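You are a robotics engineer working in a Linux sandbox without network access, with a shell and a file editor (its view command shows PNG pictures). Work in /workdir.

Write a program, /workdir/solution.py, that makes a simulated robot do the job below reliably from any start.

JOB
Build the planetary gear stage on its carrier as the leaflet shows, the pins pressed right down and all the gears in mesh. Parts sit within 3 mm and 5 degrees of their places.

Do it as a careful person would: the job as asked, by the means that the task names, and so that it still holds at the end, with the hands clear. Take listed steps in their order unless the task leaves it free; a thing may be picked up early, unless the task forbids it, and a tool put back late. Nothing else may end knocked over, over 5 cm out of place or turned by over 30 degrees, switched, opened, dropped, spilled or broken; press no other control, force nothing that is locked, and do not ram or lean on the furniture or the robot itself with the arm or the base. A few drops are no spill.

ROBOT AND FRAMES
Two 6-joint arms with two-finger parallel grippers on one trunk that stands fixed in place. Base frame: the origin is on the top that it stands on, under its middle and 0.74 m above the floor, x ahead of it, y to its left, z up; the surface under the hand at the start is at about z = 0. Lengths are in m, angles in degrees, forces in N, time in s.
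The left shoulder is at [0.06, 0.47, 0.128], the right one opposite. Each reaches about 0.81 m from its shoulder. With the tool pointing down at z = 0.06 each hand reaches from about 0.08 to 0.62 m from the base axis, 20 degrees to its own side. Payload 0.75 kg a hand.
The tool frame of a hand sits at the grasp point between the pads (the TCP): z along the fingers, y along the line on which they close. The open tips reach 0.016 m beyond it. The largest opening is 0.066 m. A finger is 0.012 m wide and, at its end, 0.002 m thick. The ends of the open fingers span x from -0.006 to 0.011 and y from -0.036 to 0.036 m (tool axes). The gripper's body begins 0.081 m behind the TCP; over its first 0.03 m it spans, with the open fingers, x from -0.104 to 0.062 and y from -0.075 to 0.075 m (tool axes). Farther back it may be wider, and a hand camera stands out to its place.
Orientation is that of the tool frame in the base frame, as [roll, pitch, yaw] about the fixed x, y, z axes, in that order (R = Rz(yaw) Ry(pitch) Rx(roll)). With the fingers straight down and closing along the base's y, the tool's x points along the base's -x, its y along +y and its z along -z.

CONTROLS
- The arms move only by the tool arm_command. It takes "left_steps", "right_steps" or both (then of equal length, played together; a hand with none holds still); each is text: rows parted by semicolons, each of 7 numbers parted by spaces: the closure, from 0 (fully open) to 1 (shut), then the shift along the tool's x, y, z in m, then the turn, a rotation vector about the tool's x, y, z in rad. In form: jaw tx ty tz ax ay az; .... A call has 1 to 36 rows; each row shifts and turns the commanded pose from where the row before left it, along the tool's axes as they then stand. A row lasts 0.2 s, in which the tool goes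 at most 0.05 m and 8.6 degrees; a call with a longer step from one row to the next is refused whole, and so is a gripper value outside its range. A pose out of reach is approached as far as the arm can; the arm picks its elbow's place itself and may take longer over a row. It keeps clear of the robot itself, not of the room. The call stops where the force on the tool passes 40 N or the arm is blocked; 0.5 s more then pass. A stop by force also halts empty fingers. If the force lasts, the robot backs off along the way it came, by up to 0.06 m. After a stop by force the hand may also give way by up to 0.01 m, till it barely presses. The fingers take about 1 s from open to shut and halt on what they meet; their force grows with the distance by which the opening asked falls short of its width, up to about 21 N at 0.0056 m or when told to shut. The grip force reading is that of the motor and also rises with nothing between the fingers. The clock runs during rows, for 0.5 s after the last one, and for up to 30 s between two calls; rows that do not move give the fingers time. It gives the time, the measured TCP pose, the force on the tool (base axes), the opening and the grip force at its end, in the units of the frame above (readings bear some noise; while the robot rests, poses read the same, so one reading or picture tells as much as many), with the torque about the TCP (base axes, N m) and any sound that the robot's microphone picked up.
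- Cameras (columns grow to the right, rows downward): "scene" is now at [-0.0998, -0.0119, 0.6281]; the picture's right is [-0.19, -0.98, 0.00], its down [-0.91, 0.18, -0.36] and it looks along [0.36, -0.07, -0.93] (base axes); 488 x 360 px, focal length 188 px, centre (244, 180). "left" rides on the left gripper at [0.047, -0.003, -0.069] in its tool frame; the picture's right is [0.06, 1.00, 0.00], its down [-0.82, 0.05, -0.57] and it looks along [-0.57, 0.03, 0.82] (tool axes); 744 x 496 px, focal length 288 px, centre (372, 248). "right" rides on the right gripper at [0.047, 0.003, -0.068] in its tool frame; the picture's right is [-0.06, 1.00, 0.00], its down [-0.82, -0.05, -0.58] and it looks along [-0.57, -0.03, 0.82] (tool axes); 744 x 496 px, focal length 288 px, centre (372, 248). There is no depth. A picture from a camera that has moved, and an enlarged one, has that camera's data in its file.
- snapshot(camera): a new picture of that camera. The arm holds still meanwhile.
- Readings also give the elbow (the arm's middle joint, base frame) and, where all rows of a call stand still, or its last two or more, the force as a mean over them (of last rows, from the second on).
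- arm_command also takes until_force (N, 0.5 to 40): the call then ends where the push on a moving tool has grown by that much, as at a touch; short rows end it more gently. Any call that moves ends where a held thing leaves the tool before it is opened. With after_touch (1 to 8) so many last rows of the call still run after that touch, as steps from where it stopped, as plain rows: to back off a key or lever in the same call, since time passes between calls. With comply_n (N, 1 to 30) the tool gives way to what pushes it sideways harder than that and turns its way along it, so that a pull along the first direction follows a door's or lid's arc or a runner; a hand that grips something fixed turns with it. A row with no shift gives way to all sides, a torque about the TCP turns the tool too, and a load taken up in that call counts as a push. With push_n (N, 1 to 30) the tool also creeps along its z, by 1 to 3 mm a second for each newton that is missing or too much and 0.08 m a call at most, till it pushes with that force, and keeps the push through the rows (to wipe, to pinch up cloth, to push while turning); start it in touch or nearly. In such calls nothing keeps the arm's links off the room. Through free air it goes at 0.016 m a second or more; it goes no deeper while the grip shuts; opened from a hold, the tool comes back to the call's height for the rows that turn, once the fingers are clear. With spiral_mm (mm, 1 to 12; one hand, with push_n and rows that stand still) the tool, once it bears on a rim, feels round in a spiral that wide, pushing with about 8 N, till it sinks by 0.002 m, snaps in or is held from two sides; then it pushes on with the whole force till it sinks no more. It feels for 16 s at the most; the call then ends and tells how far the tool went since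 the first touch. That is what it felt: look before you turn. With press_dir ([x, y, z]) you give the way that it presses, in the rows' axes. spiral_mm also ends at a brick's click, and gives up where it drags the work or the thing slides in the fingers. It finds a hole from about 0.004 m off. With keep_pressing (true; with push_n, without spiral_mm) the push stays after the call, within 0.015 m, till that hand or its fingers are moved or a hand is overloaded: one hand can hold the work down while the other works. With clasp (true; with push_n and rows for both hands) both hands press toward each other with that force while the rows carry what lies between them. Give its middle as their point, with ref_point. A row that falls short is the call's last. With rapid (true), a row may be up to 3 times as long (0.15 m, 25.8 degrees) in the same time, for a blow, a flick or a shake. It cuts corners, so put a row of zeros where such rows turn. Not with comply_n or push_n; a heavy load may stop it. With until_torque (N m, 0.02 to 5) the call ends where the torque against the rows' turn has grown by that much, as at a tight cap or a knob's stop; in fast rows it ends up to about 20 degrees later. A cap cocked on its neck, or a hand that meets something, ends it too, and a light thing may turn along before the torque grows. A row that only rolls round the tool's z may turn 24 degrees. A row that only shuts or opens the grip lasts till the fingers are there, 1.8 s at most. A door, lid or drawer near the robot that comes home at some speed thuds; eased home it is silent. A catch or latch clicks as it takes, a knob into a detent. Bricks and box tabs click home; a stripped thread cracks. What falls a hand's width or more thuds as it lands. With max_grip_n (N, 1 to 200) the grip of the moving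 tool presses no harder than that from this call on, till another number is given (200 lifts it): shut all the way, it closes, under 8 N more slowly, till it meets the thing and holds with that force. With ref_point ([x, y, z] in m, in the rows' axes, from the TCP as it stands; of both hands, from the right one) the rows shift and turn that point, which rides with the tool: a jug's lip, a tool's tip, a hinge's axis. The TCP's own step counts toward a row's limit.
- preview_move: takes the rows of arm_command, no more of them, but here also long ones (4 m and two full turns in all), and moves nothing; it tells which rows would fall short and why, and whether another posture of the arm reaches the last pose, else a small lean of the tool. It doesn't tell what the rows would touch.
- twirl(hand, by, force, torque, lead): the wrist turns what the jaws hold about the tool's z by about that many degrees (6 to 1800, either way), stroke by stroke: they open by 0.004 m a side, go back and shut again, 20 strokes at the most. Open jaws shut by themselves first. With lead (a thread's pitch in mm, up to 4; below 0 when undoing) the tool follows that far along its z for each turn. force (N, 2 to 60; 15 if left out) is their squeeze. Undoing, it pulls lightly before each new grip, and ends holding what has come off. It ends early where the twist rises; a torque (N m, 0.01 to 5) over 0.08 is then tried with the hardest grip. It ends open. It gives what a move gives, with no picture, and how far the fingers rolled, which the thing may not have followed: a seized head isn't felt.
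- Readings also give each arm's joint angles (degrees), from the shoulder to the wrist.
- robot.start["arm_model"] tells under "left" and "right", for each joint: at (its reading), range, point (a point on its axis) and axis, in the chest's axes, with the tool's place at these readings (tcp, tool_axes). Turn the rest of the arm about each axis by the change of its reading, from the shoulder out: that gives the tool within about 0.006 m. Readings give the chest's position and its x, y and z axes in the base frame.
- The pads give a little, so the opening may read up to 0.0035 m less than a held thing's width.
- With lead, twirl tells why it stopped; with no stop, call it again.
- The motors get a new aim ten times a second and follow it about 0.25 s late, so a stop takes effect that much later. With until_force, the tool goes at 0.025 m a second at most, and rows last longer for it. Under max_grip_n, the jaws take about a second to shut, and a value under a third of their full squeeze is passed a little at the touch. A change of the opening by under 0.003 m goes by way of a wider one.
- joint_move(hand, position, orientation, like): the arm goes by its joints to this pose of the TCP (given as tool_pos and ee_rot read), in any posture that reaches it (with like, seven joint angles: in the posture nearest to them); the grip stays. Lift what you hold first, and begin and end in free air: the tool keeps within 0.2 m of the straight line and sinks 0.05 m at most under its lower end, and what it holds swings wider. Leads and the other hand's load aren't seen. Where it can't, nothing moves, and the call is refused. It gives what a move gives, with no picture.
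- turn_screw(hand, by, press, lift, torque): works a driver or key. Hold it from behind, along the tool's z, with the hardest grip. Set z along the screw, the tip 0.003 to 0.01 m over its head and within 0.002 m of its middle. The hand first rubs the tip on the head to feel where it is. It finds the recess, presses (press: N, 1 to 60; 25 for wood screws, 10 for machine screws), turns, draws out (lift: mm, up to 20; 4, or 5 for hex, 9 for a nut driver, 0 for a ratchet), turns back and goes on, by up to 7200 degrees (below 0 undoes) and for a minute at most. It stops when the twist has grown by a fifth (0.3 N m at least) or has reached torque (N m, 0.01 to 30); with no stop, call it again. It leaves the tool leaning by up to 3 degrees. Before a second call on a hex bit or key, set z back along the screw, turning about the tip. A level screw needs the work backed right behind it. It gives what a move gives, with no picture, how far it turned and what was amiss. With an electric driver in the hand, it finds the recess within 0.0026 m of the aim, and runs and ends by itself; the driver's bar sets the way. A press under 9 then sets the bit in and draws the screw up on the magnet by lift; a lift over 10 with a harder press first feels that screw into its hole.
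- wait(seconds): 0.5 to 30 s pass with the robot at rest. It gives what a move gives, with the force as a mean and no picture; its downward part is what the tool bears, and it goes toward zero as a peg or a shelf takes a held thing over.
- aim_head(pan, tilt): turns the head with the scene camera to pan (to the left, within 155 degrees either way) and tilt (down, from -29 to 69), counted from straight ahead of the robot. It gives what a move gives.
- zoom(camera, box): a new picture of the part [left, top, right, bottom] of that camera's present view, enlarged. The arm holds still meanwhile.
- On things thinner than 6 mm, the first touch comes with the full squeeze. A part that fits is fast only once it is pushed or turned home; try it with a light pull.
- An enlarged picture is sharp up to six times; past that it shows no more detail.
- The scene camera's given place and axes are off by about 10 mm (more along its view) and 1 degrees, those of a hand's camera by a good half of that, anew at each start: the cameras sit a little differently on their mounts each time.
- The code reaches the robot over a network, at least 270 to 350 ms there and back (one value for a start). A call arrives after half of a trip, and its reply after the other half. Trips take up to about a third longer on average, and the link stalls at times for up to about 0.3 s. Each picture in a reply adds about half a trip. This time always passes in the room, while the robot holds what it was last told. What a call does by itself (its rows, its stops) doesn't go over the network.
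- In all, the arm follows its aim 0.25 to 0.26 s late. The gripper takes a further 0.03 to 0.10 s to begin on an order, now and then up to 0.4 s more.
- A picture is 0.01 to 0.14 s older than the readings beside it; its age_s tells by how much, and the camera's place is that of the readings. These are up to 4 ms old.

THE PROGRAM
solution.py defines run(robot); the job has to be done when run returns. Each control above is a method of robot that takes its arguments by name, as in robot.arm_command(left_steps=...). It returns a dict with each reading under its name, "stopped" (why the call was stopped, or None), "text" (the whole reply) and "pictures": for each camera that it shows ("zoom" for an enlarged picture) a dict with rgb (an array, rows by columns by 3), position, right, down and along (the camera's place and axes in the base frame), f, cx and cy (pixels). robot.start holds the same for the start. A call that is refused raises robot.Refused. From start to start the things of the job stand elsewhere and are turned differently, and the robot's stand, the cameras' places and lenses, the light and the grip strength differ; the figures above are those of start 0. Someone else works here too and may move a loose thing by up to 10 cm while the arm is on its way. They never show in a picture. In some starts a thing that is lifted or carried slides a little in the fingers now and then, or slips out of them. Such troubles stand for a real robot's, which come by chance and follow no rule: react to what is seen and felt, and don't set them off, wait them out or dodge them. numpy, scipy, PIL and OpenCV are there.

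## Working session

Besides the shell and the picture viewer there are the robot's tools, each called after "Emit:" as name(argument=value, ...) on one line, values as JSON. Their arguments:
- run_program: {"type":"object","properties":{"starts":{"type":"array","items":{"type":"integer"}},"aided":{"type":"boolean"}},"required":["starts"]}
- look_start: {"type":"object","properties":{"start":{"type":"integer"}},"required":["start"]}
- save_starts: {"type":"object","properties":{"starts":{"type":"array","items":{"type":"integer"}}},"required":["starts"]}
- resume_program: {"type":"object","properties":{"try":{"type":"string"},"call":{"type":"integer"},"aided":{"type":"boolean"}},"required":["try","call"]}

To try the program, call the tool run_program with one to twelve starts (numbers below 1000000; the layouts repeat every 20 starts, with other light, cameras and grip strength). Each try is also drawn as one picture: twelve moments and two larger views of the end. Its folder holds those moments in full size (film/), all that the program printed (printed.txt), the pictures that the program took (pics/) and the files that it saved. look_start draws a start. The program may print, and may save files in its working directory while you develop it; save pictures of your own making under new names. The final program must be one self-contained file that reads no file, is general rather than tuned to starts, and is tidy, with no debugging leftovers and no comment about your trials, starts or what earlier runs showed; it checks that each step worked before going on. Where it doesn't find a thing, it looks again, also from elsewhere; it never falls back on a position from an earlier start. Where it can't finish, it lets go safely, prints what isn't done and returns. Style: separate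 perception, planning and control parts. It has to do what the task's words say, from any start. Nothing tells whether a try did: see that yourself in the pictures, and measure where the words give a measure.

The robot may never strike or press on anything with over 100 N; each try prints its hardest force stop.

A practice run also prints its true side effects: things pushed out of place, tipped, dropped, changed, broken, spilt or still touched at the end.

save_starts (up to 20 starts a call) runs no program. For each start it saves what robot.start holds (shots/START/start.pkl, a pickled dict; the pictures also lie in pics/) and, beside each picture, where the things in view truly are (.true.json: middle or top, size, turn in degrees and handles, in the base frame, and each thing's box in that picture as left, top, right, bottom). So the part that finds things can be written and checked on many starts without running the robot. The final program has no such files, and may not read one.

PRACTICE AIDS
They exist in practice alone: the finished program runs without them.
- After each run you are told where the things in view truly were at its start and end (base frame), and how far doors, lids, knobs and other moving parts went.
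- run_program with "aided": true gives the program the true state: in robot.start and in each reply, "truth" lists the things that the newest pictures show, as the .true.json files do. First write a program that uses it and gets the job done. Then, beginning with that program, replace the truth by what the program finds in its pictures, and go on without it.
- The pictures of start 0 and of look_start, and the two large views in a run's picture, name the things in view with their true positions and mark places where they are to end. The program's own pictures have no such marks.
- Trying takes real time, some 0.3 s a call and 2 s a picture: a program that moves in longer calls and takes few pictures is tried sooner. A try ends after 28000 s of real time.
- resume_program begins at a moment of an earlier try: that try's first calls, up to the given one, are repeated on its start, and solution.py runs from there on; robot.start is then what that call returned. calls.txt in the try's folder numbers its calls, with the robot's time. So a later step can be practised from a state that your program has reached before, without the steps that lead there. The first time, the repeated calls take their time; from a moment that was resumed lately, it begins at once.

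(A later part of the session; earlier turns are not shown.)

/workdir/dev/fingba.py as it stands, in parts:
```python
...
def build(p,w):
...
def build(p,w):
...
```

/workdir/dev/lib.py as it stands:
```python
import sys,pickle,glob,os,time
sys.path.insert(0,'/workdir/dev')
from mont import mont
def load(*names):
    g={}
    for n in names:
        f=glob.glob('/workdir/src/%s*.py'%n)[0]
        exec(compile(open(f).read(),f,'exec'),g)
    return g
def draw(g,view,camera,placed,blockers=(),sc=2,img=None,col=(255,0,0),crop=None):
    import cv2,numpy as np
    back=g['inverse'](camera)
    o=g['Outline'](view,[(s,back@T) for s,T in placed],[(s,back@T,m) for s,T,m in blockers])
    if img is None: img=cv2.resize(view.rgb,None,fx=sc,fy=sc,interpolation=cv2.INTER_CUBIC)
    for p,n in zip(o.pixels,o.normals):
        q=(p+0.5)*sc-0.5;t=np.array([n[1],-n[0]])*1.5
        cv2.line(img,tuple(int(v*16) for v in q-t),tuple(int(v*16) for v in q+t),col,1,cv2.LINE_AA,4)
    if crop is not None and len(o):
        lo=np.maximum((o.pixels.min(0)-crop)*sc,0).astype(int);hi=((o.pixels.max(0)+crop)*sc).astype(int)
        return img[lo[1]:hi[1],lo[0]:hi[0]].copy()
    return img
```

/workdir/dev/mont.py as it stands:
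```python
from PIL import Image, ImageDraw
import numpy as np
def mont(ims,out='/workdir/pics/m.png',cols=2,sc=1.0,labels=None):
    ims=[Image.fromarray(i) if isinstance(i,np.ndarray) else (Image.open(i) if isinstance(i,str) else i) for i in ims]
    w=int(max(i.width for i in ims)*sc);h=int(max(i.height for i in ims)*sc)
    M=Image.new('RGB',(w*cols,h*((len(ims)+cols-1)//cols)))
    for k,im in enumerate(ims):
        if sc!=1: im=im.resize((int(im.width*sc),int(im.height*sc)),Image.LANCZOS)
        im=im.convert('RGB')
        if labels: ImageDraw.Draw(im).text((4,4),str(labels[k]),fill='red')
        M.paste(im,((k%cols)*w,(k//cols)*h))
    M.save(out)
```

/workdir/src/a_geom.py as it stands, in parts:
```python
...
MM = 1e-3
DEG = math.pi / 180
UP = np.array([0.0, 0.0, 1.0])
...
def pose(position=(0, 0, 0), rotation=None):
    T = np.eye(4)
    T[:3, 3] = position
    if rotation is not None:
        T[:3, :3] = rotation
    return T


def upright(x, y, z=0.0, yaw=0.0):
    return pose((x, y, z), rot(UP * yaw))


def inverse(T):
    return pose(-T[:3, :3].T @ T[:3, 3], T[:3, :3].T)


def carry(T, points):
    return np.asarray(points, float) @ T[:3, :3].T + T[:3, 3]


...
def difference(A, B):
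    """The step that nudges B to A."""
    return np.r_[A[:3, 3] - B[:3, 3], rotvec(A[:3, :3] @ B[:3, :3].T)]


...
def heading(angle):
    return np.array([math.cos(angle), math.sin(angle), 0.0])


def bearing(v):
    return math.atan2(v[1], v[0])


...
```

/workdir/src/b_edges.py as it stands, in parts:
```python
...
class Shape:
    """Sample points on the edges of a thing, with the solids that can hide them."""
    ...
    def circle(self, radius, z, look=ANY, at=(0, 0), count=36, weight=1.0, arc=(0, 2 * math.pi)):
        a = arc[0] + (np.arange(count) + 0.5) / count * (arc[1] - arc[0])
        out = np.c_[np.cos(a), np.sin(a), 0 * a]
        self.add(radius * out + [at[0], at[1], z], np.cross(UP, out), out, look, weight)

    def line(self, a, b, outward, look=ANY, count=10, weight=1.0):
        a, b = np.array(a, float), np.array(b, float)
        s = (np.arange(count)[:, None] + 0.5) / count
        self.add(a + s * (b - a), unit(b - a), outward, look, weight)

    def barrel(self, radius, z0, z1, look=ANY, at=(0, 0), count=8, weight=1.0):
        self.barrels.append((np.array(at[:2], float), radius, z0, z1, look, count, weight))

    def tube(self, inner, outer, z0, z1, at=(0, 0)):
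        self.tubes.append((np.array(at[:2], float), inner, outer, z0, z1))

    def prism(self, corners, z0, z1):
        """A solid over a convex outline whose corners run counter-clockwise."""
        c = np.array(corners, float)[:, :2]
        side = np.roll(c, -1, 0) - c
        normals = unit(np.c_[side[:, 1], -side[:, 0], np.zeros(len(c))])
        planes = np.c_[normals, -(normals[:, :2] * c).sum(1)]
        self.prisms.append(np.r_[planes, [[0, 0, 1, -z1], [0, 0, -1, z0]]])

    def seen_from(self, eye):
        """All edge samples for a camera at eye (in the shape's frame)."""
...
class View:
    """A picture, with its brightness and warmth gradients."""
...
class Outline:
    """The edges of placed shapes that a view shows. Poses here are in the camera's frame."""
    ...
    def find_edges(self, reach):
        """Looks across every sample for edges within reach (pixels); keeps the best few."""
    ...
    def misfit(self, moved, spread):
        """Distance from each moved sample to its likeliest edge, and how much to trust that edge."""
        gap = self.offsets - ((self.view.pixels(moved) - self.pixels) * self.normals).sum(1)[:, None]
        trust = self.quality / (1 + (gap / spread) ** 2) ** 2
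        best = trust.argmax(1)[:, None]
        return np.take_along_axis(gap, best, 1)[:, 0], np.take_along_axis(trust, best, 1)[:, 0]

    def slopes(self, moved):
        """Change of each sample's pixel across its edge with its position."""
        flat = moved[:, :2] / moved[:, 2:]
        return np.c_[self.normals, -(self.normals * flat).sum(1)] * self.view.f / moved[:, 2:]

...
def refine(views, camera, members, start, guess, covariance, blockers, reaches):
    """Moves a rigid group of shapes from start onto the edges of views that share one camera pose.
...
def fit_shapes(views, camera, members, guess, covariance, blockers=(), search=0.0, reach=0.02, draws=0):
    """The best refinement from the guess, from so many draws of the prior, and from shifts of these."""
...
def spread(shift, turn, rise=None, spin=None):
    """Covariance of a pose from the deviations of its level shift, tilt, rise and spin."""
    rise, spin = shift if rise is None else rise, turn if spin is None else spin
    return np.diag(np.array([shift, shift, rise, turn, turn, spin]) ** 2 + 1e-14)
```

```bash
cd /workdir/dev; python3 - <<'EOF'
from lib import *
out,pics=pickle.load(open('../runs/007_start1/prev.pkl','rb'))
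print(out[0][3])
for a,z,rel,r in out: print(a,z,rel,r['text'][:210].replace('\n',' | '))
mont([p['rgb'] for p in pics])
EOF
```

```text
{'stopped': None, 'text': "right hand would fall short: row 18, 19, 20, 21, 22, 23, 24, 25, 26, 27, 28, 29, 30, 31, 32, 33 (row 18: the arm would meet the robot's body; short by 0.004 m and 0.0 degrees; no clear posture reaches the last pose from here; it does with the tool turned by [21.0, 21.0, 0.0] degrees about the base axes)", 'right hand would fall short': "row 18, 19, 20, 21, 22, 23, 24, 25, 26, 27, 28, 29, 30, 31, 32, 33 (row 18: the arm would meet the robot's body; short by 0.004 m and 0.0 degrees; no clear posture reaches the last pose from here; it does with the tool turned by [21.0, 21.0, 0.0] degrees about the base axes)", 'pictures': {}}
-90 0.02 0 right hand would fall short: row 18, 19, 20, 21, 22, 23, 24, 25, 26, 27, 28, 29, 30, 31, 32, 33 (row 18: the arm would meet the robot's body; short by 0.004 m and 0.0 degrees; no clear posture reaches the last 
-90 0.02 45 right hand would fall short: row 26, 27, 28, 29, 30, 31, 32, 33 (row 26: the arm would meet the robot's body; short by 0.006 m and 0.0 degrees; no clear posture reaches the last pose from here)
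-90 0.02 90 right hand would fall short: row 24, 25, 26, 27, 28, 29, 30, 31, 32, 33 (row 24: the arm would meet the robot's body; short by 0.007 m and 0.0 degrees; no clear posture reaches the last pose from here)
-90 0.02 135 right hand would fall short: row 26, 27, 28, 29, 30, 31, 32, 33 (row 26: the arm would meet the robot's body; short by 0.008 m and 0.0 degrees; no clear posture reaches the last pose from here)
-90 0.02 180 right hand would fall short: row 2, 3, 4, 5, 6, 7, 8, 9, 10, 11, 12, 13, 14, 15, 16, 17, 18, 19, 20, 21, 22, 23, 24, 25, 26, 27, 28, 29, 30, 31, 32, 33 (row 2: joint 6 at its end (1 is at the shoulder); short b
-90 0.02 -135 right hand would fall short: row 26, 27, 28, 29, 30, 31, 32, 33 (row 26: the arm would meet the robot's body; short by 0.005 m and 0.0 degrees; no clear posture reaches the last pose from here)
-90 0.02 -90 right hand would fall short: row 24, 25, 26, 27, 28, 29, 30, 31, 32, 33 (row 24: the arm would meet the robot's body; short by 0.007 m and 0.0 degrees; no clear posture reaches the last pose from here)
-90 0.02 -45 right hand would fall short: row 25, 26, 27, 28, 29, 30, 31, 32, 33 (row 25: the arm would meet the robot's body; short by 0.004 m and 0.0 degrees; no clear posture reaches the last pose from here)
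-90 0.06 0 right hand would fall short: row 19, 20, 21, 22, 23, 24, 25, 26, 27, 28, 29, 30, 31, 32, 33 (row 19: the arm would meet the robot's body; short by 0.005 m and 0.0 degrees; no clear posture reaches the last pose
-90 0.06 45 right hand would fall short: row 27, 28, 29, 30, 31, 32, 33 (row 27: the arm would meet the robot's body; short by 0.008 m and 0.0 degrees; no clear posture reaches the last pose from here; it does with the too
-90 0.06 90 right hand would fall short: row 26, 27, 28, 29, 30, 31, 32, 33 (row 26: the arm would meet the robot's body; short by 0.005 m and 0.0 degrees; no clear posture reaches the last pose from here)
-90 0.06 135 right hand would fall short: row 28, 29, 30, 31, 32, 33 (row 28: the arm would meet the robot's body; short by 0.003 m and 0.0 degrees; no clear posture reaches the last pose from here)
-90 0.06 180 right hand would fall short: row 2, 3, 4, 5, 6, 7, 8, 9, 10, 11, 12, 13, 14, 15, 16, 17, 18, 19, 20, 21, 22, 23, 24, 25, 26, 27, 28, 29, 30, 31, 32, 33 (row 2: joint 6 at its end (1 is at the shoulder); short b
-90 0.06 -135 right hand would fall short: row 29, 30, 31, 32, 33 (row 29: the arm would meet the robot's body; short by 0.007 m and 0.0 degrees; no clear posture reaches the last pose from here)
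-90 0.06 -90 right hand would fall short: row 26, 27, 28, 29, 30, 31, 32, 33 (row 26: the arm would meet the robot's body; short by 0.005 m and 0.0 degrees; no clear posture reaches the last pose from here)
-90 0.06 -45 right hand would fall short: row 29, 30, 31, 32, 33 (row 29: the arm would meet the robot's body; short by 0.008 m and 0.0 degrees; no clear posture reaches the last pose from here)
-90 0.12 0 right hand would fall short: row 24, 25, 26, 27, 28, 29, 30, 31, 32, 33 (row 24: the arm would meet the robot's body; short by 0.004 m and 0.0 degrees; another posture of the arm reaches the last pose)
-90 0.12 45 right hand would fall short: row 23, 24, 25, 26, 27, 28, 29, 30, 31, 32, 33 (row 23: the arm would meet the robot's body; short by 0.004 m and 0.0 degrees; no clear posture reaches the last pose from here; it d
-90 0.12 90 right hand would fall short: row 28, 29, 30, 31, 32, 33 (row 28: the arm would meet the robot's body; short by 0.004 m and 0.0 degrees; no clear posture reaches the last pose from here)
-90 0.12 135 right hand would fall short: row 28, 29, 30, 31, 32, 33 (row 28: the arm would meet the robot's body; short by 0.003 m and 0.0 degrees; no clear posture reaches the last pose from here; it does with the tool tu
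-90 0.12 180 right hand would fall short: row 2, 3, 4, 5, 6, 7, 8, 9, 10, 11, 12, 13, 14, 15, 16, 17, 18, 19, 20, 21, 22, 23, 24, 25, 26, 27, 28, 29, 30, 31, 32, 33 (row 2: joint 6 at its end (1 is at the shoulder); short b
-90 0.12 -135 right hand would fall short: row 31, 32, 33 (row 31: the arm would meet the robot's body; short by 0.004 m and 0.0 degrees; no clear posture reaches the last pose from here; it does with the tool turned by [0.0
-90 0.12 -90 right hand would fall short: row 28, 29, 30, 31, 32, 33 (row 28: the arm would meet the robot's body; short by 0.003 m and 0.0 degrees; no clear posture reaches the last pose from here)
-90 0.12 -45 right hand would fall short: row 28, 29, 30, 31, 32, 33 (row 28: the arm would meet the robot's body; short by 0.007 m and 0.0 degrees; no clear posture reaches the last pose from here; it does with the tool tu
-45 0.02 0 right hand would fall short: row 20, 21, 22, 23, 24, 25, 26, 27, 28, 29, 30, 31, 32, 33 (row 20: the arm would meet the robot's body; short by 0.004 m and 0.0 degrees; no clear posture reaches the last pose fro
-45 0.02 90 right hand would fall short: row 24, 25, 26, 27, 28, 29, 30, 31, 32, 33 (row 24: the arm would meet the robot's body; short by 0.005 m and 0.0 degrees; no clear posture reaches the last pose from here)
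-45 0.02 180 right hand would fall short: row 27, 28, 29, 30, 31, 32, 33 (row 27: the arm would meet the robot's body; short by 0.003 m and 0.0 degrees; no clear posture reaches the last pose from here; it does with the too
-45 0.02 -90 right hand would fall short: row 24, 25, 26, 27, 28, 29, 30, 31, 32, 33 (row 24: the arm would meet the robot's body; short by 0.004 m and 0.0 degrees; no clear posture reaches the last pose from here)
-45 0.06 0 right hand would fall short: row 22, 23, 24, 25, 26, 27, 28, 29, 30, 31, 32, 33 (row 22: the arm would meet the robot's body; short by 0.004 m and 0.0 degrees; no clear posture reaches the last pose from here; 
-45 0.06 90 right hand would fall short: row 27, 28, 29, 30, 31, 32, 33 (row 27: the arm would meet the robot's body; short by 0.003 m and 0.0 degrees; no clear posture reaches the last pose from here)
-45 0.06 180 right hand would fall short: row 31, 32, 33 (row 31: the arm would meet the robot's body; short by 0.003 m and 0.0 degrees; no clear posture reaches the last pose from here; it does with the tool turned by [-11
-45 0.06 -90 right hand would fall short: row 27, 28, 29, 30, 31, 32, 33 (row 27: the arm would meet the robot's body; short by 0.003 m and 0.0 degrees; no clear posture reaches the last pose from here)
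-45 0.12 0 right hand would fall short: row 27, 28, 29, 30, 31, 32, 33 (row 27: the arm would meet the robot's body; short by 0.007 m and 0.0 degrees; no clear posture reaches the last pose from here; it does with the too
-45 0.12 90 right hand would fall short: row 31, 32, 33 (row 31: the arm would meet the robot's body; short by 0.005 m and 0.0 degrees; no clear posture reaches the last pose from here; it does with the tool turned by [11.
-45 0.12 180 every row is in reach
-45 0.12 -90 right hand would fall short: row 31, 32, 33 (row 31: the arm would meet the robot's body; short by 0.004 m and 0.0 degrees; no clear posture reaches the last pose from here; it does with the tool turned by [0.0
0 0.02 0 right hand would fall short: row 21, 22, 23, 24, 25, 26, 27, 28, 29, 30, 31, 32, 33 (row 21: the arm would meet the robot's body; short by 0.004 m and 0.0 degrees; no clear posture reaches the last pose from he
0 0.02 90 right hand would fall short: row 24, 25, 26, 27, 28, 29, 30, 31, 32, 33 (row 24: the arm would meet the robot's body; short by 0.003 m and 0.0 degrees; no clear posture reaches the last pose from here)
0 0.02 180 right hand would fall short: row 29, 30, 31, 32, 33 (row 29: the arm would meet the robot's body; short by 0.005 m and 0.0 degrees; no clear posture reaches the last pose from here; it does with the tool turned
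0 0.02 -90 right hand would fall short: row 24, 25, 26, 27, 28, 29, 30, 31, 32, 33 (row 24: the arm would meet the robot's body; short by 0.003 m and 0.0 degrees; no clear posture reaches the last pose from here)
0 0.06 0 right hand would fall short: row 24, 25, 26, 27, 28, 29, 30, 31, 32, 33 (row 24: the arm would meet the robot's body; short by 0.005 m and 0.0 degrees; no clear posture reaches the last pose from here; it does 
0 0.06 90 right hand would fall short: row 27, 28, 29, 30, 31, 32, 33 (row 27: joint 6 at its end (1 is at the shoulder); short by 0.007 m and 1.0 degrees; no clear posture reaches the last pose from here)
0 0.06 180 right hand would fall short: row 32, 33 (row 32: the arm would meet the robot's body; short by 0.005 m and 0.0 degrees; no clear posture reaches the last pose from here; it does with the tool turned by [-15.0, 
0 0.06 -90 right hand would fall short: row 28, 29, 30, 31, 32, 33 (row 28: the arm would meet the robot's body; short by 0.007 m and 0.0 degrees; no clear posture reaches the last pose from here)
0 0.12 0 right hand would fall short: row 28, 29, 30, 31, 32, 33 (row 28: the arm would meet the robot's body; short by 0.007 m and 0.0 degrees; no clear posture reaches the last pose from here; it does with the tool tu
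0 0.12 90 right hand would fall short: row 27, 28, 29, 30, 31, 32, 33 (row 27: joint 6 at its end (1 is at the shoulder); short by 0.007 m and 1.0 degrees; no clear posture reaches the last pose from here; it does with t
0 0.12 180 every row is in reach
0 0.12 -90 right hand would fall short: row 33 (row 33: the arm would meet the robot's body; short by 0.004 m and 0.0 degrees; no clear posture reaches the last pose from here; it does with the tool turned by [-11.0, 11.0
-130 0.02 0 right hand would fall short: row 16, 17, 18, 19, 20, 21, 22, 23, 24, 25, 26, 27, 28, 29, 30, 31, 32, 33 (row 16: the arm would meet the robot's body; short by 0.006 m and 0.0 degrees; no clear posture reaches t
-130 0.02 90 right hand would fall short: row 23, 24, 25, 26, 27, 28, 29, 30, 31, 32, 33 (row 23: the arm would meet the robot's body; short by 0.004 m and 0.0 degrees; no clear posture reaches the last pose from here)
-130 0.02 180 right hand would fall short: row 27, 28, 29, 30, 31, 32, 33 (row 27: the arm would meet the robot's body; short by 0.007 m and 0.0 degrees; no clear posture reaches the last pose from here; it does with the too
-130 0.02 -90 right hand would fall short: row 23, 24, 25, 26, 27, 28, 29, 30, 31, 32, 33 (row 23: the arm would meet the robot's body; short by 0.003 m and 0.0 degrees; no clear posture reaches the last pose from here)
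-130 0.06 0 right hand would fall short: row 15, 16, 17, 18, 19, 20, 21, 22, 23, 24, 25, 26, 27, 28, 29, 30, 31, 32, 33 (row 15: the arm would meet the robot's body; short by 0.007 m and 0.0 degrees; no clear posture reach
-130 0.06 90 right hand would fall short: row 23, 24, 25, 26, 27, 28, 29, 30, 31, 32, 33 (row 23: the arm would meet the robot's body; short by 0.005 m and 0.0 degrees; no clear posture reaches the last pose from here)
-130 0.06 180 right hand would fall short: row 27, 28, 29, 30, 31, 32, 33 (row 27: the arm would meet the robot's body; short by 0.006 m and 0.0 degrees; no clear posture reaches the last pose from here)
-130 0.06 -90 right hand would fall short: row 23, 24, 25, 26, 27, 28, 29, 30, 31, 32, 33 (row 23: the arm would meet the robot's body; short by 0.005 m and 0.0 degrees; no clear posture reaches the last pose from here)
-130 0.12 0 right hand would fall short: row 14, 15, 16, 17, 18, 19, 20, 21, 22, 23, 24, 25, 26, 27, 28, 29, 30, 31, 32, 33 (row 14: the arm would meet the robot's body; short by 0.004 m and 0.0 degrees; no clear posture r
-130 0.12 90 right hand would fall short: row 21, 22, 23, 24, 25, 26, 27, 28, 29, 30, 31, 32, 33 (row 21: the arm would meet the robot's body; short by 0.004 m and 0.0 degrees; no clear posture reaches the last pose from he
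-130 0.12 180 right hand would fall short: row 30, 31, 32, 33 (row 30: the arm would meet the robot's body; short by 0.004 m and 0.0 degrees; no clear posture reaches the last pose from here; it does with the tool turned by 
-130 0.12 -90 right hand would fall short: row 22, 23, 24, 25, 26, 27, 28, 29, 30, 31, 32, 33 (row 22: the arm would meet the robot's body; short by 0.004 m and 0.0 degrees; no clear posture reaches the last pose from here)
```

View /workdir/pics/m.png

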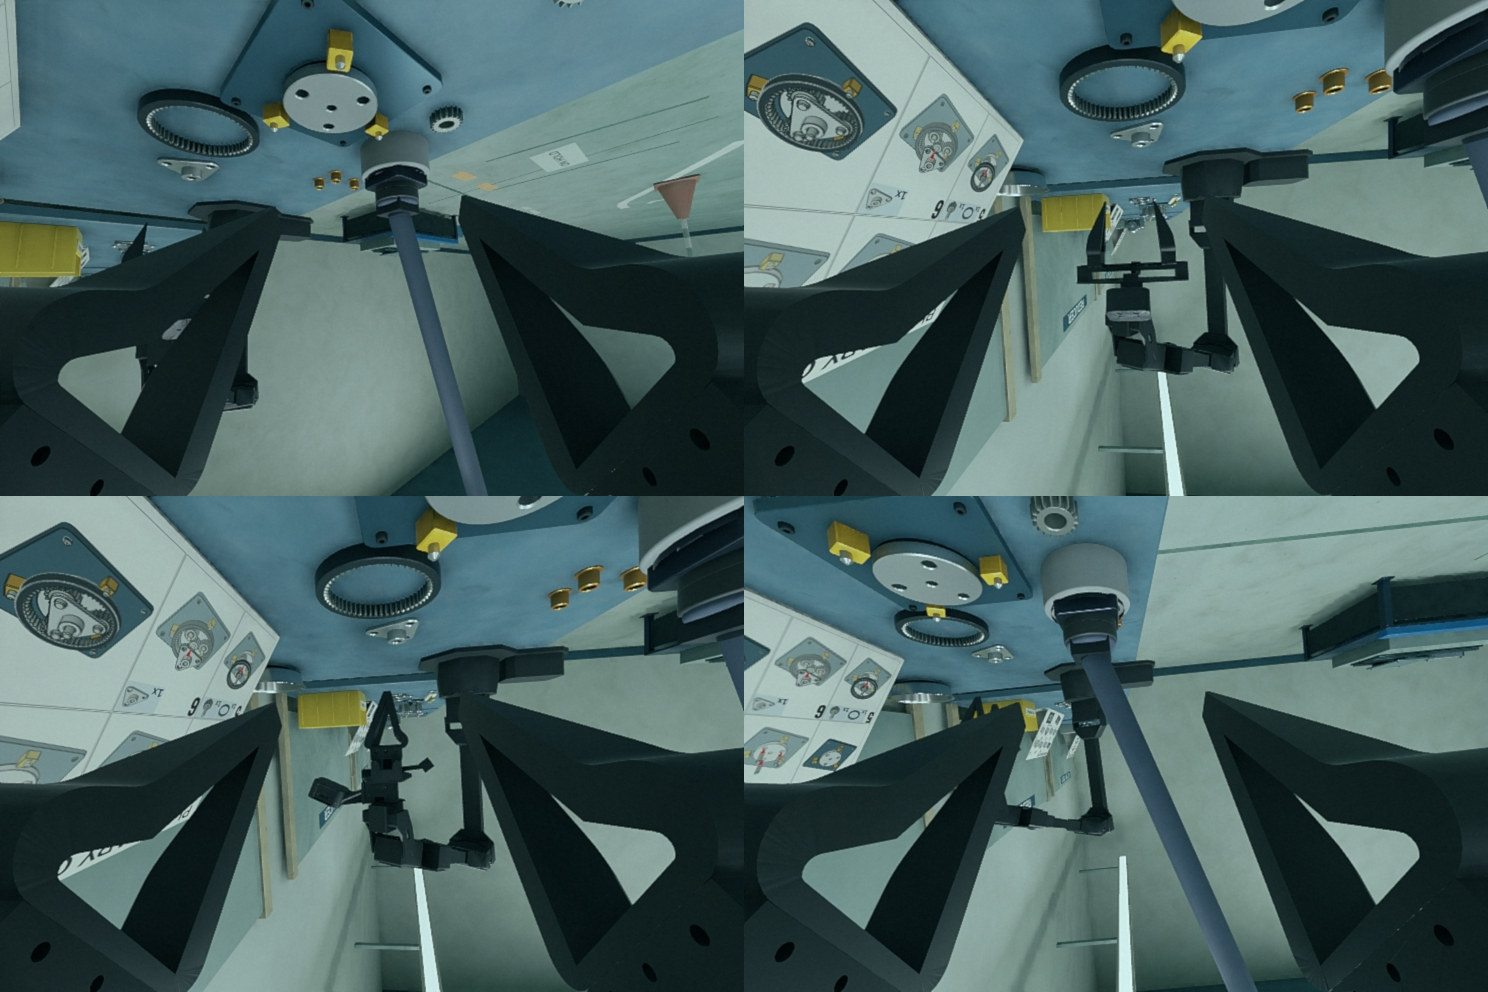

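```bash
cd /workdir/dev; cat > ba.py <<'EOF'
from lib import *
g=load('a_','b_');globals().update(g)
np.set_printoptions(precision=2,suppress=True,linewidth=200)
def ba(build,P,keys,data,cov,iters=8,reach0=0.012):
    """data: dicts with v (views), cam, T, G (prior), blockers"""
    for it in range(iters):
        sh=build(P);pert=[build(dict(P,**{k:P[k]+0.01})) for k in keys]
        H=np.eye(len(keys))*0.3;b=np.zeros(len(keys));res=[]
        for d in data:
            cam=d['cam'];bl=d.get('blockers',[])
            f=refine(d['v'],cam,[(sh,pose())],d['T'],d['G'],cov,bl,[0.012,0.006,0.004]);d['T']=f.T;d['score']=f.score
            if f.score<0.25: continue
            T=inverse(cam)@f.T;eye=inverse(T)[:3,3]
            S=sh.seen_from(eye)[:,:3];dS=[(p.seen_from(eye)[:,:3]-S)/0.01 for p in pert]
            AA=np.linalg.inv(cov);Ag=AA@difference(d['G'],f.T);AB=np.zeros((6,len(keys)))
            for v in d['v']:
                o=Outline(v,[(sh,T)],[(s,inverse(cam)@B,m) for s,B,m in bl])
                if not len(o):continue
                rr=(reach0 if it<iters//2 else 0.005)*v.f
                o.find_edges(max(rr,2.5))
                loc=carry(inverse(T),o.points);idx=np.linalg.norm(loc[:,None]-S[None],axis=2).argmin(1)
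                gap,tr=o.misfit(o.points,max(1,rr/2.5));sl=o.slopes(o.points)@cam[:3,:3].T;tr=tr*o.weights
                A=np.c_[sl,np.cross(carry(cam,o.points)-f.T[:3,3],sl)];B=np.array([(sl*(p[idx]@f.T[:3,:3].T)).sum(1) for p in dS]).T
                AA=AA+(A.T*tr)@A;Ag=Ag+(A.T*tr)@gap;AB+=(A.T*tr)@B;H+=(B.T*tr)@B;b+=(B.T*tr)@gap
                res.append(np.sqrt((tr*gap**2).sum()/max(tr.sum(),1e-9)))
            Si=np.linalg.inv(AA);H-=AB.T@Si@AB;b-=AB.T@Si@Ag
        dx=np.linalg.solve(H,b)
        for k,x in zip(keys,dx):P[k]+=x*1.2
    print(np.mean(res).round(2),np.array([d['score'] for d in data]),{k:round(float(v),2) for k,v in P.items()})
    return P
def shots(tag):
    out=[]
    for st in(1,21,41):
        L=pickle.load(open(f'../runs/005_start{st}/log.pkl','rb'))
        for i,(t,r) in enumerate(L):
            if t==tag:
                v=[View(list(r['pictures'].values())[0])]
                if L[i+1][0]=='z': v.append(View(list(L[i+1][1]['pictures'].values())[0]))
                out.append(dict(v=v,cam=v[0].reported,st=st,i=i))
    return out
def start(data,sh,G,cov,search=0.25,draws=8):
    for d in data:
        d['G']=G
        f=fit_shapes(d['v'][:1],d['cam'],[(sh,pose())],G,cov,search=search,reach=0.03,draws=draws);d['T']=f.T;d['score']=f.score
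    print('start',np.array([d['score'] for d in data]))
def show(data,sh,out='m',sc=1.0,cols=3):
    ims=[]
    for d in data:
        v=d['v'][-1];im=draw(g,v,d['cam'],[(sh,d['T'])],sc=2 if v.f>500 else 4,crop=12)
        s=560/max(im.shape[:2]);ims.append(cv2.resize(im,None,fx=s,fy=s,interpolation=cv2.INTER_AREA))
    mont(ims,out=f'/workdir/pics/{out}.png',cols=cols,sc=sc)
mm=lambda p:{k:v*MM for k,v in p.items()}
EOF
cat > partba.py <<'EOF'
from ba import *
cov=spread(0.02,3*DEG,0.012,10*DEG)
def planet(p):
    p=mm(p);s=Shape()
    s.circle(p['root'],p['h'],DARKER,count=54);s.circle(p['ch'],p['h'],LIGHTER);s.circle(p['bore'],p['z0'],ANY,count=24)
    s.tube(p['bore'],p['root'],0,p['h']-1*MM);return s
P=dict(root=15.5,h=14,ch=10.1,bore=9.2,z0=0.8)
D1=shots('planet');start(D1,planet(P),upright(0.155,-0.215),cov);ba(planet,P,['ch','bore','z0'],D1,cov);A=planet(P)
def bush(p):
    p=mm(p);s=Shape()
    s.circle(p['fl'],p['t'],BLUER);s.circle(p['od'],p['h'],ANY);s.circle(p['ch'],p['h'],LIGHTER,count=24);s.barrel(p['R'],3*MM,p['h']-1*MM,ANY,count=5)
    s.tube(p['bore'],p['R'],0,p['h']-0.7*MM);return s
P=dict(fl=12,t=2,od=9,h=16.5,ch=6.9,bore=6.1,R=9)
D2=shots('bush')[1::2];start(D2,bush(P),upright(0.014,0.125),cov);ba(bush,P,['od','ch','R'],D2,cov);B=bush(P)
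def plate(p):
    p=mm(p);s=Shape()
    for k in range(3):
        u=heading(k*120*DEG);w=heading((k+1)*120*DEG);n=heading((k*120+60)*DEG)
        s.circle(p['rc'],p['t'],DARKER,at=p['Rc']*u,count=10,arc=((k*120-60)*DEG,(k*120+60)*DEG))
        s.line(p['Rc']*u+p['rc']*n+UP*p['t'],p['Rc']*w+p['rc']*n+UP*p['t'],n,DARKER,count=20)
        s.circle(p['rh'],p['zh'],LIGHTER,at=p['R']*u,count=16)
    s.circle(p['hub'],p['h'],ANY);s.circle(p['ch'],p['h'],LIGHTER,count=24);s.tube(0,p['hub'],0,p['h']-0.5*MM)
    return s
P=dict(rc=10,Rc=33,t=6,rh=6.8,zh=6,R=33,hub=12,h=20,ch=6.2)
D3=shots('plate')
for d in D3:
    d['G']=upright(0.219,0.238,0,-95*DEG)
    fs=[fit_shapes(d['v'][:1],d['cam'],[(plate(P),pose())],upright(0.219,0.238,0,a*DEG),cov,search=0.25,reach=0.03,draws=4) for a in range(0,120,20)]
    f=max(fs,key=lambda f:f.score);d['T']=f.T;d['G']=upright(0.219,0.238,0,bearing(f.T[:3,0]));print(f.score,bearing(f.T[:3,0])/DEG)
ba(plate,P,['rc','Rc','t','rh','zh','hub','ch'],D3,cov,iters=14);C=plate(P)
show(D1[1::2],A,'a');show(D2,B,'b');show(D3[1::2],C,'c')
mont(['/workdir/pics/%s.png'%c for c in 'abc'],cols=1)
EOF
python3 partba.py
```

```text
start [0.58 0.63 0.72 0.72 0.67 0.64]
0.39 [0.6  0.65 0.72 0.69 0.67 0.65] {'root': 15.5, 'h': 14.0, 'ch': 10.05, 'bore': 9.21, 'z0': 1.01}
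start [0.74 0.74 0.47]
0.56 [0.8  0.75 0.48] {'fl': 12.0, 't': 2.0, 'od': 8.53, 'h': 16.5, 'ch': 6.52, 'bore': 6.1, 'R': 9.0}
0.4993479211041973 -4.398691959944221
0.5334045295021488 -4.511636636303801
0.5473576350599607 -5.002493874240409
0.46127089210756234 -4.4254890692838496
0.5264218053064695 115.25860579879817
0.4788879740946339 -4.729376826242053
0.5 [0.63 0.69 0.72 0.71 0.68 0.7 ] {'rc': 10.75, 'Rc': 32.24, 't': 6.76, 'rh': 6.59, 'zh': 4.49, 'R': 33.0, 'hub': 13.12, 'h': 20.0, 'ch': 6.3}
```

View /workdir/pics/m.png

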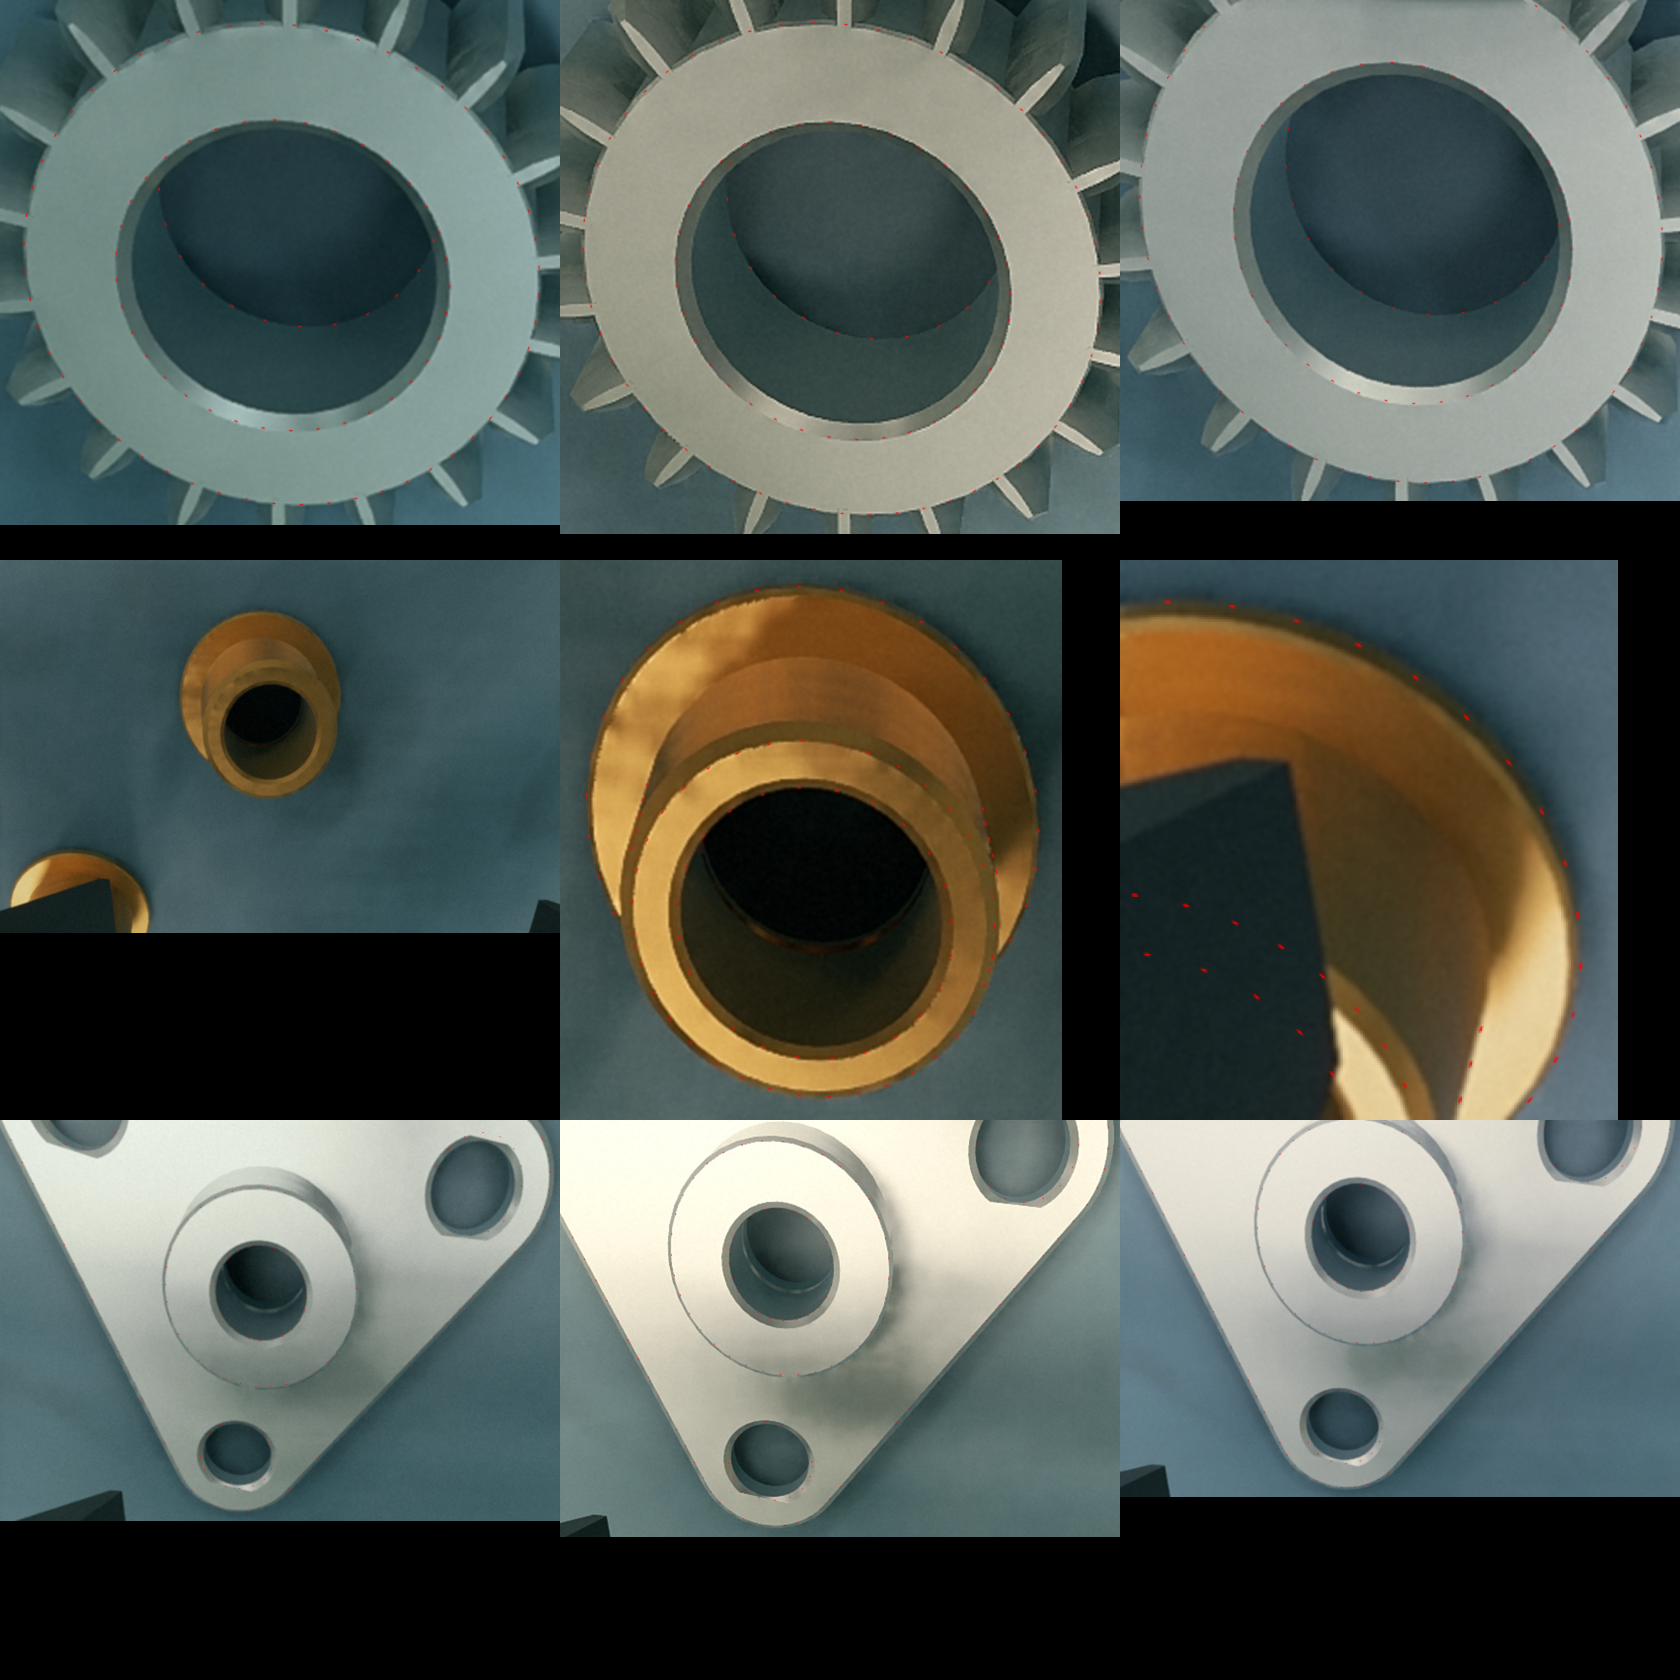

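```bash
cd /workdir/dev; cat > rackba.py <<'EOF'
from ba import *
cov=spread(0.02,3*DEG,0.012,4*DEG)
def rack(p):
    p=mm(p);s=Shape()
    for e in(-1,1):
        s.line([p['x0']+.004,e*p['w'],p['h']],[p['x1']-.004,e*p['w'],p['h']],[0,e,0],DARKER,count=40)
    s.line([p['x0'],-.01,p['h']],[p['x0'],.01,p['h']],[-1,0,0],DARKER,count=8)
    s.line([p['x1'],-.01,p['h']],[p['x1'],.01,p['h']],[1,0,0],DARKER,count=8)
    s.prism([[p['x0'],-p['w']],[p['x1'],-p['w']],[p['x1'],p['w']],[p['x0'],p['w']]],0,p['h'])
    for x in(p['s0'],p['s1']): s.circle(p['rs'],p['zs'],LIGHTER,at=(x,0),count=12)
    for x in(0,.042,.084):
        s.circle(p['top'],.044,ANY,at=(x,0),count=16);s.barrel(.006,p['h']+.002,.042,ANY,at=(x,0));s.tube(0,.006,0,.0432,at=(x,0))
        s.circle(p['hole'],p['h'],LIGHTER,at=(x,0),count=16)
    at=(.138,0)
    s.circle(p['stop'],.066,ANY,at=at,count=16);s.barrel(p['shaft'],p['zg']+.002,.064,ANY,at=at);s.tube(0,p['shaft'],0,.065,at=at)
    s.circle(p['root'],p['zg'],DARKER,at=at,count=30);s.tube(0,.016,p['zg']-.014,p['zg']-.001,at=at)
    return s
P=dict(x0=-15,x1=155,w=15,h=16,s0=-22,s1=162,rs=4,zs=5,top=5,hole=6.6,stop=4.5,shaft=5.5,root=12.5,zg=30)
D=shots('rack')
start(D,rack(P),upright(0.215,-0.251,0,-90*DEG),cov,draws=12)
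ba(rack,P,list(P),D,cov,iters=20,reach0=0.025)
ims=[]
for d in D[:6]:
    im=draw(g,d['v'][0],d['cam'],[(rack(P),d['T'])],sc=3,crop=15);s=min(900/max(im.shape[:2]),1);ims.append(cv2.resize(im,None,fx=s,fy=s,interpolation=cv2.INTER_AREA))
mont([ims[i] for i in(0,2,3,5)],cols=2)
def ring(p):
    p=mm(p);s=Shape()
    s.circle(.062,.014,ANY,count=72);s.circle(p['root'],.014,ANY,count=72);s.circle(.062,p['z0'],LIGHTER,count=72);s.tube(.05,.062,0,.0135);return s
Q=dict(root=53.5,z0=0.3)
D=shots('ring');start(D,ring(Q),upright(.227,.1),cov);ba(ring,Q,['root'],D,cov)
EOF
python3 rackba.py
```

```text
start [0.46 0.6  0.43 0.47 0.63 0.45 0.37 0.53 0.4 ]
0.29 [0.72 0.76 0.57 0.76 0.79 0.62 0.71 0.78 0.58] {'x0': -19.93, 'x1': 158.15, 'w': 16.08, 'h': 15.43, 's0': -27.64, 's1': 166.1, 'rs': 4.61, 'zs': 6.58, 'top': 4.8, 'hole': 7.25, 'stop': 4.52, 'shaft': 5.93, 'root': 12.39, 'zg': 31.81}
start [0.35 0.34 0.38 0.55 0.52 0.52]
0.42 [0.4  0.41 0.44 0.66 0.58 0.62] {'root': 54.62, 'z0': 0.3}
```

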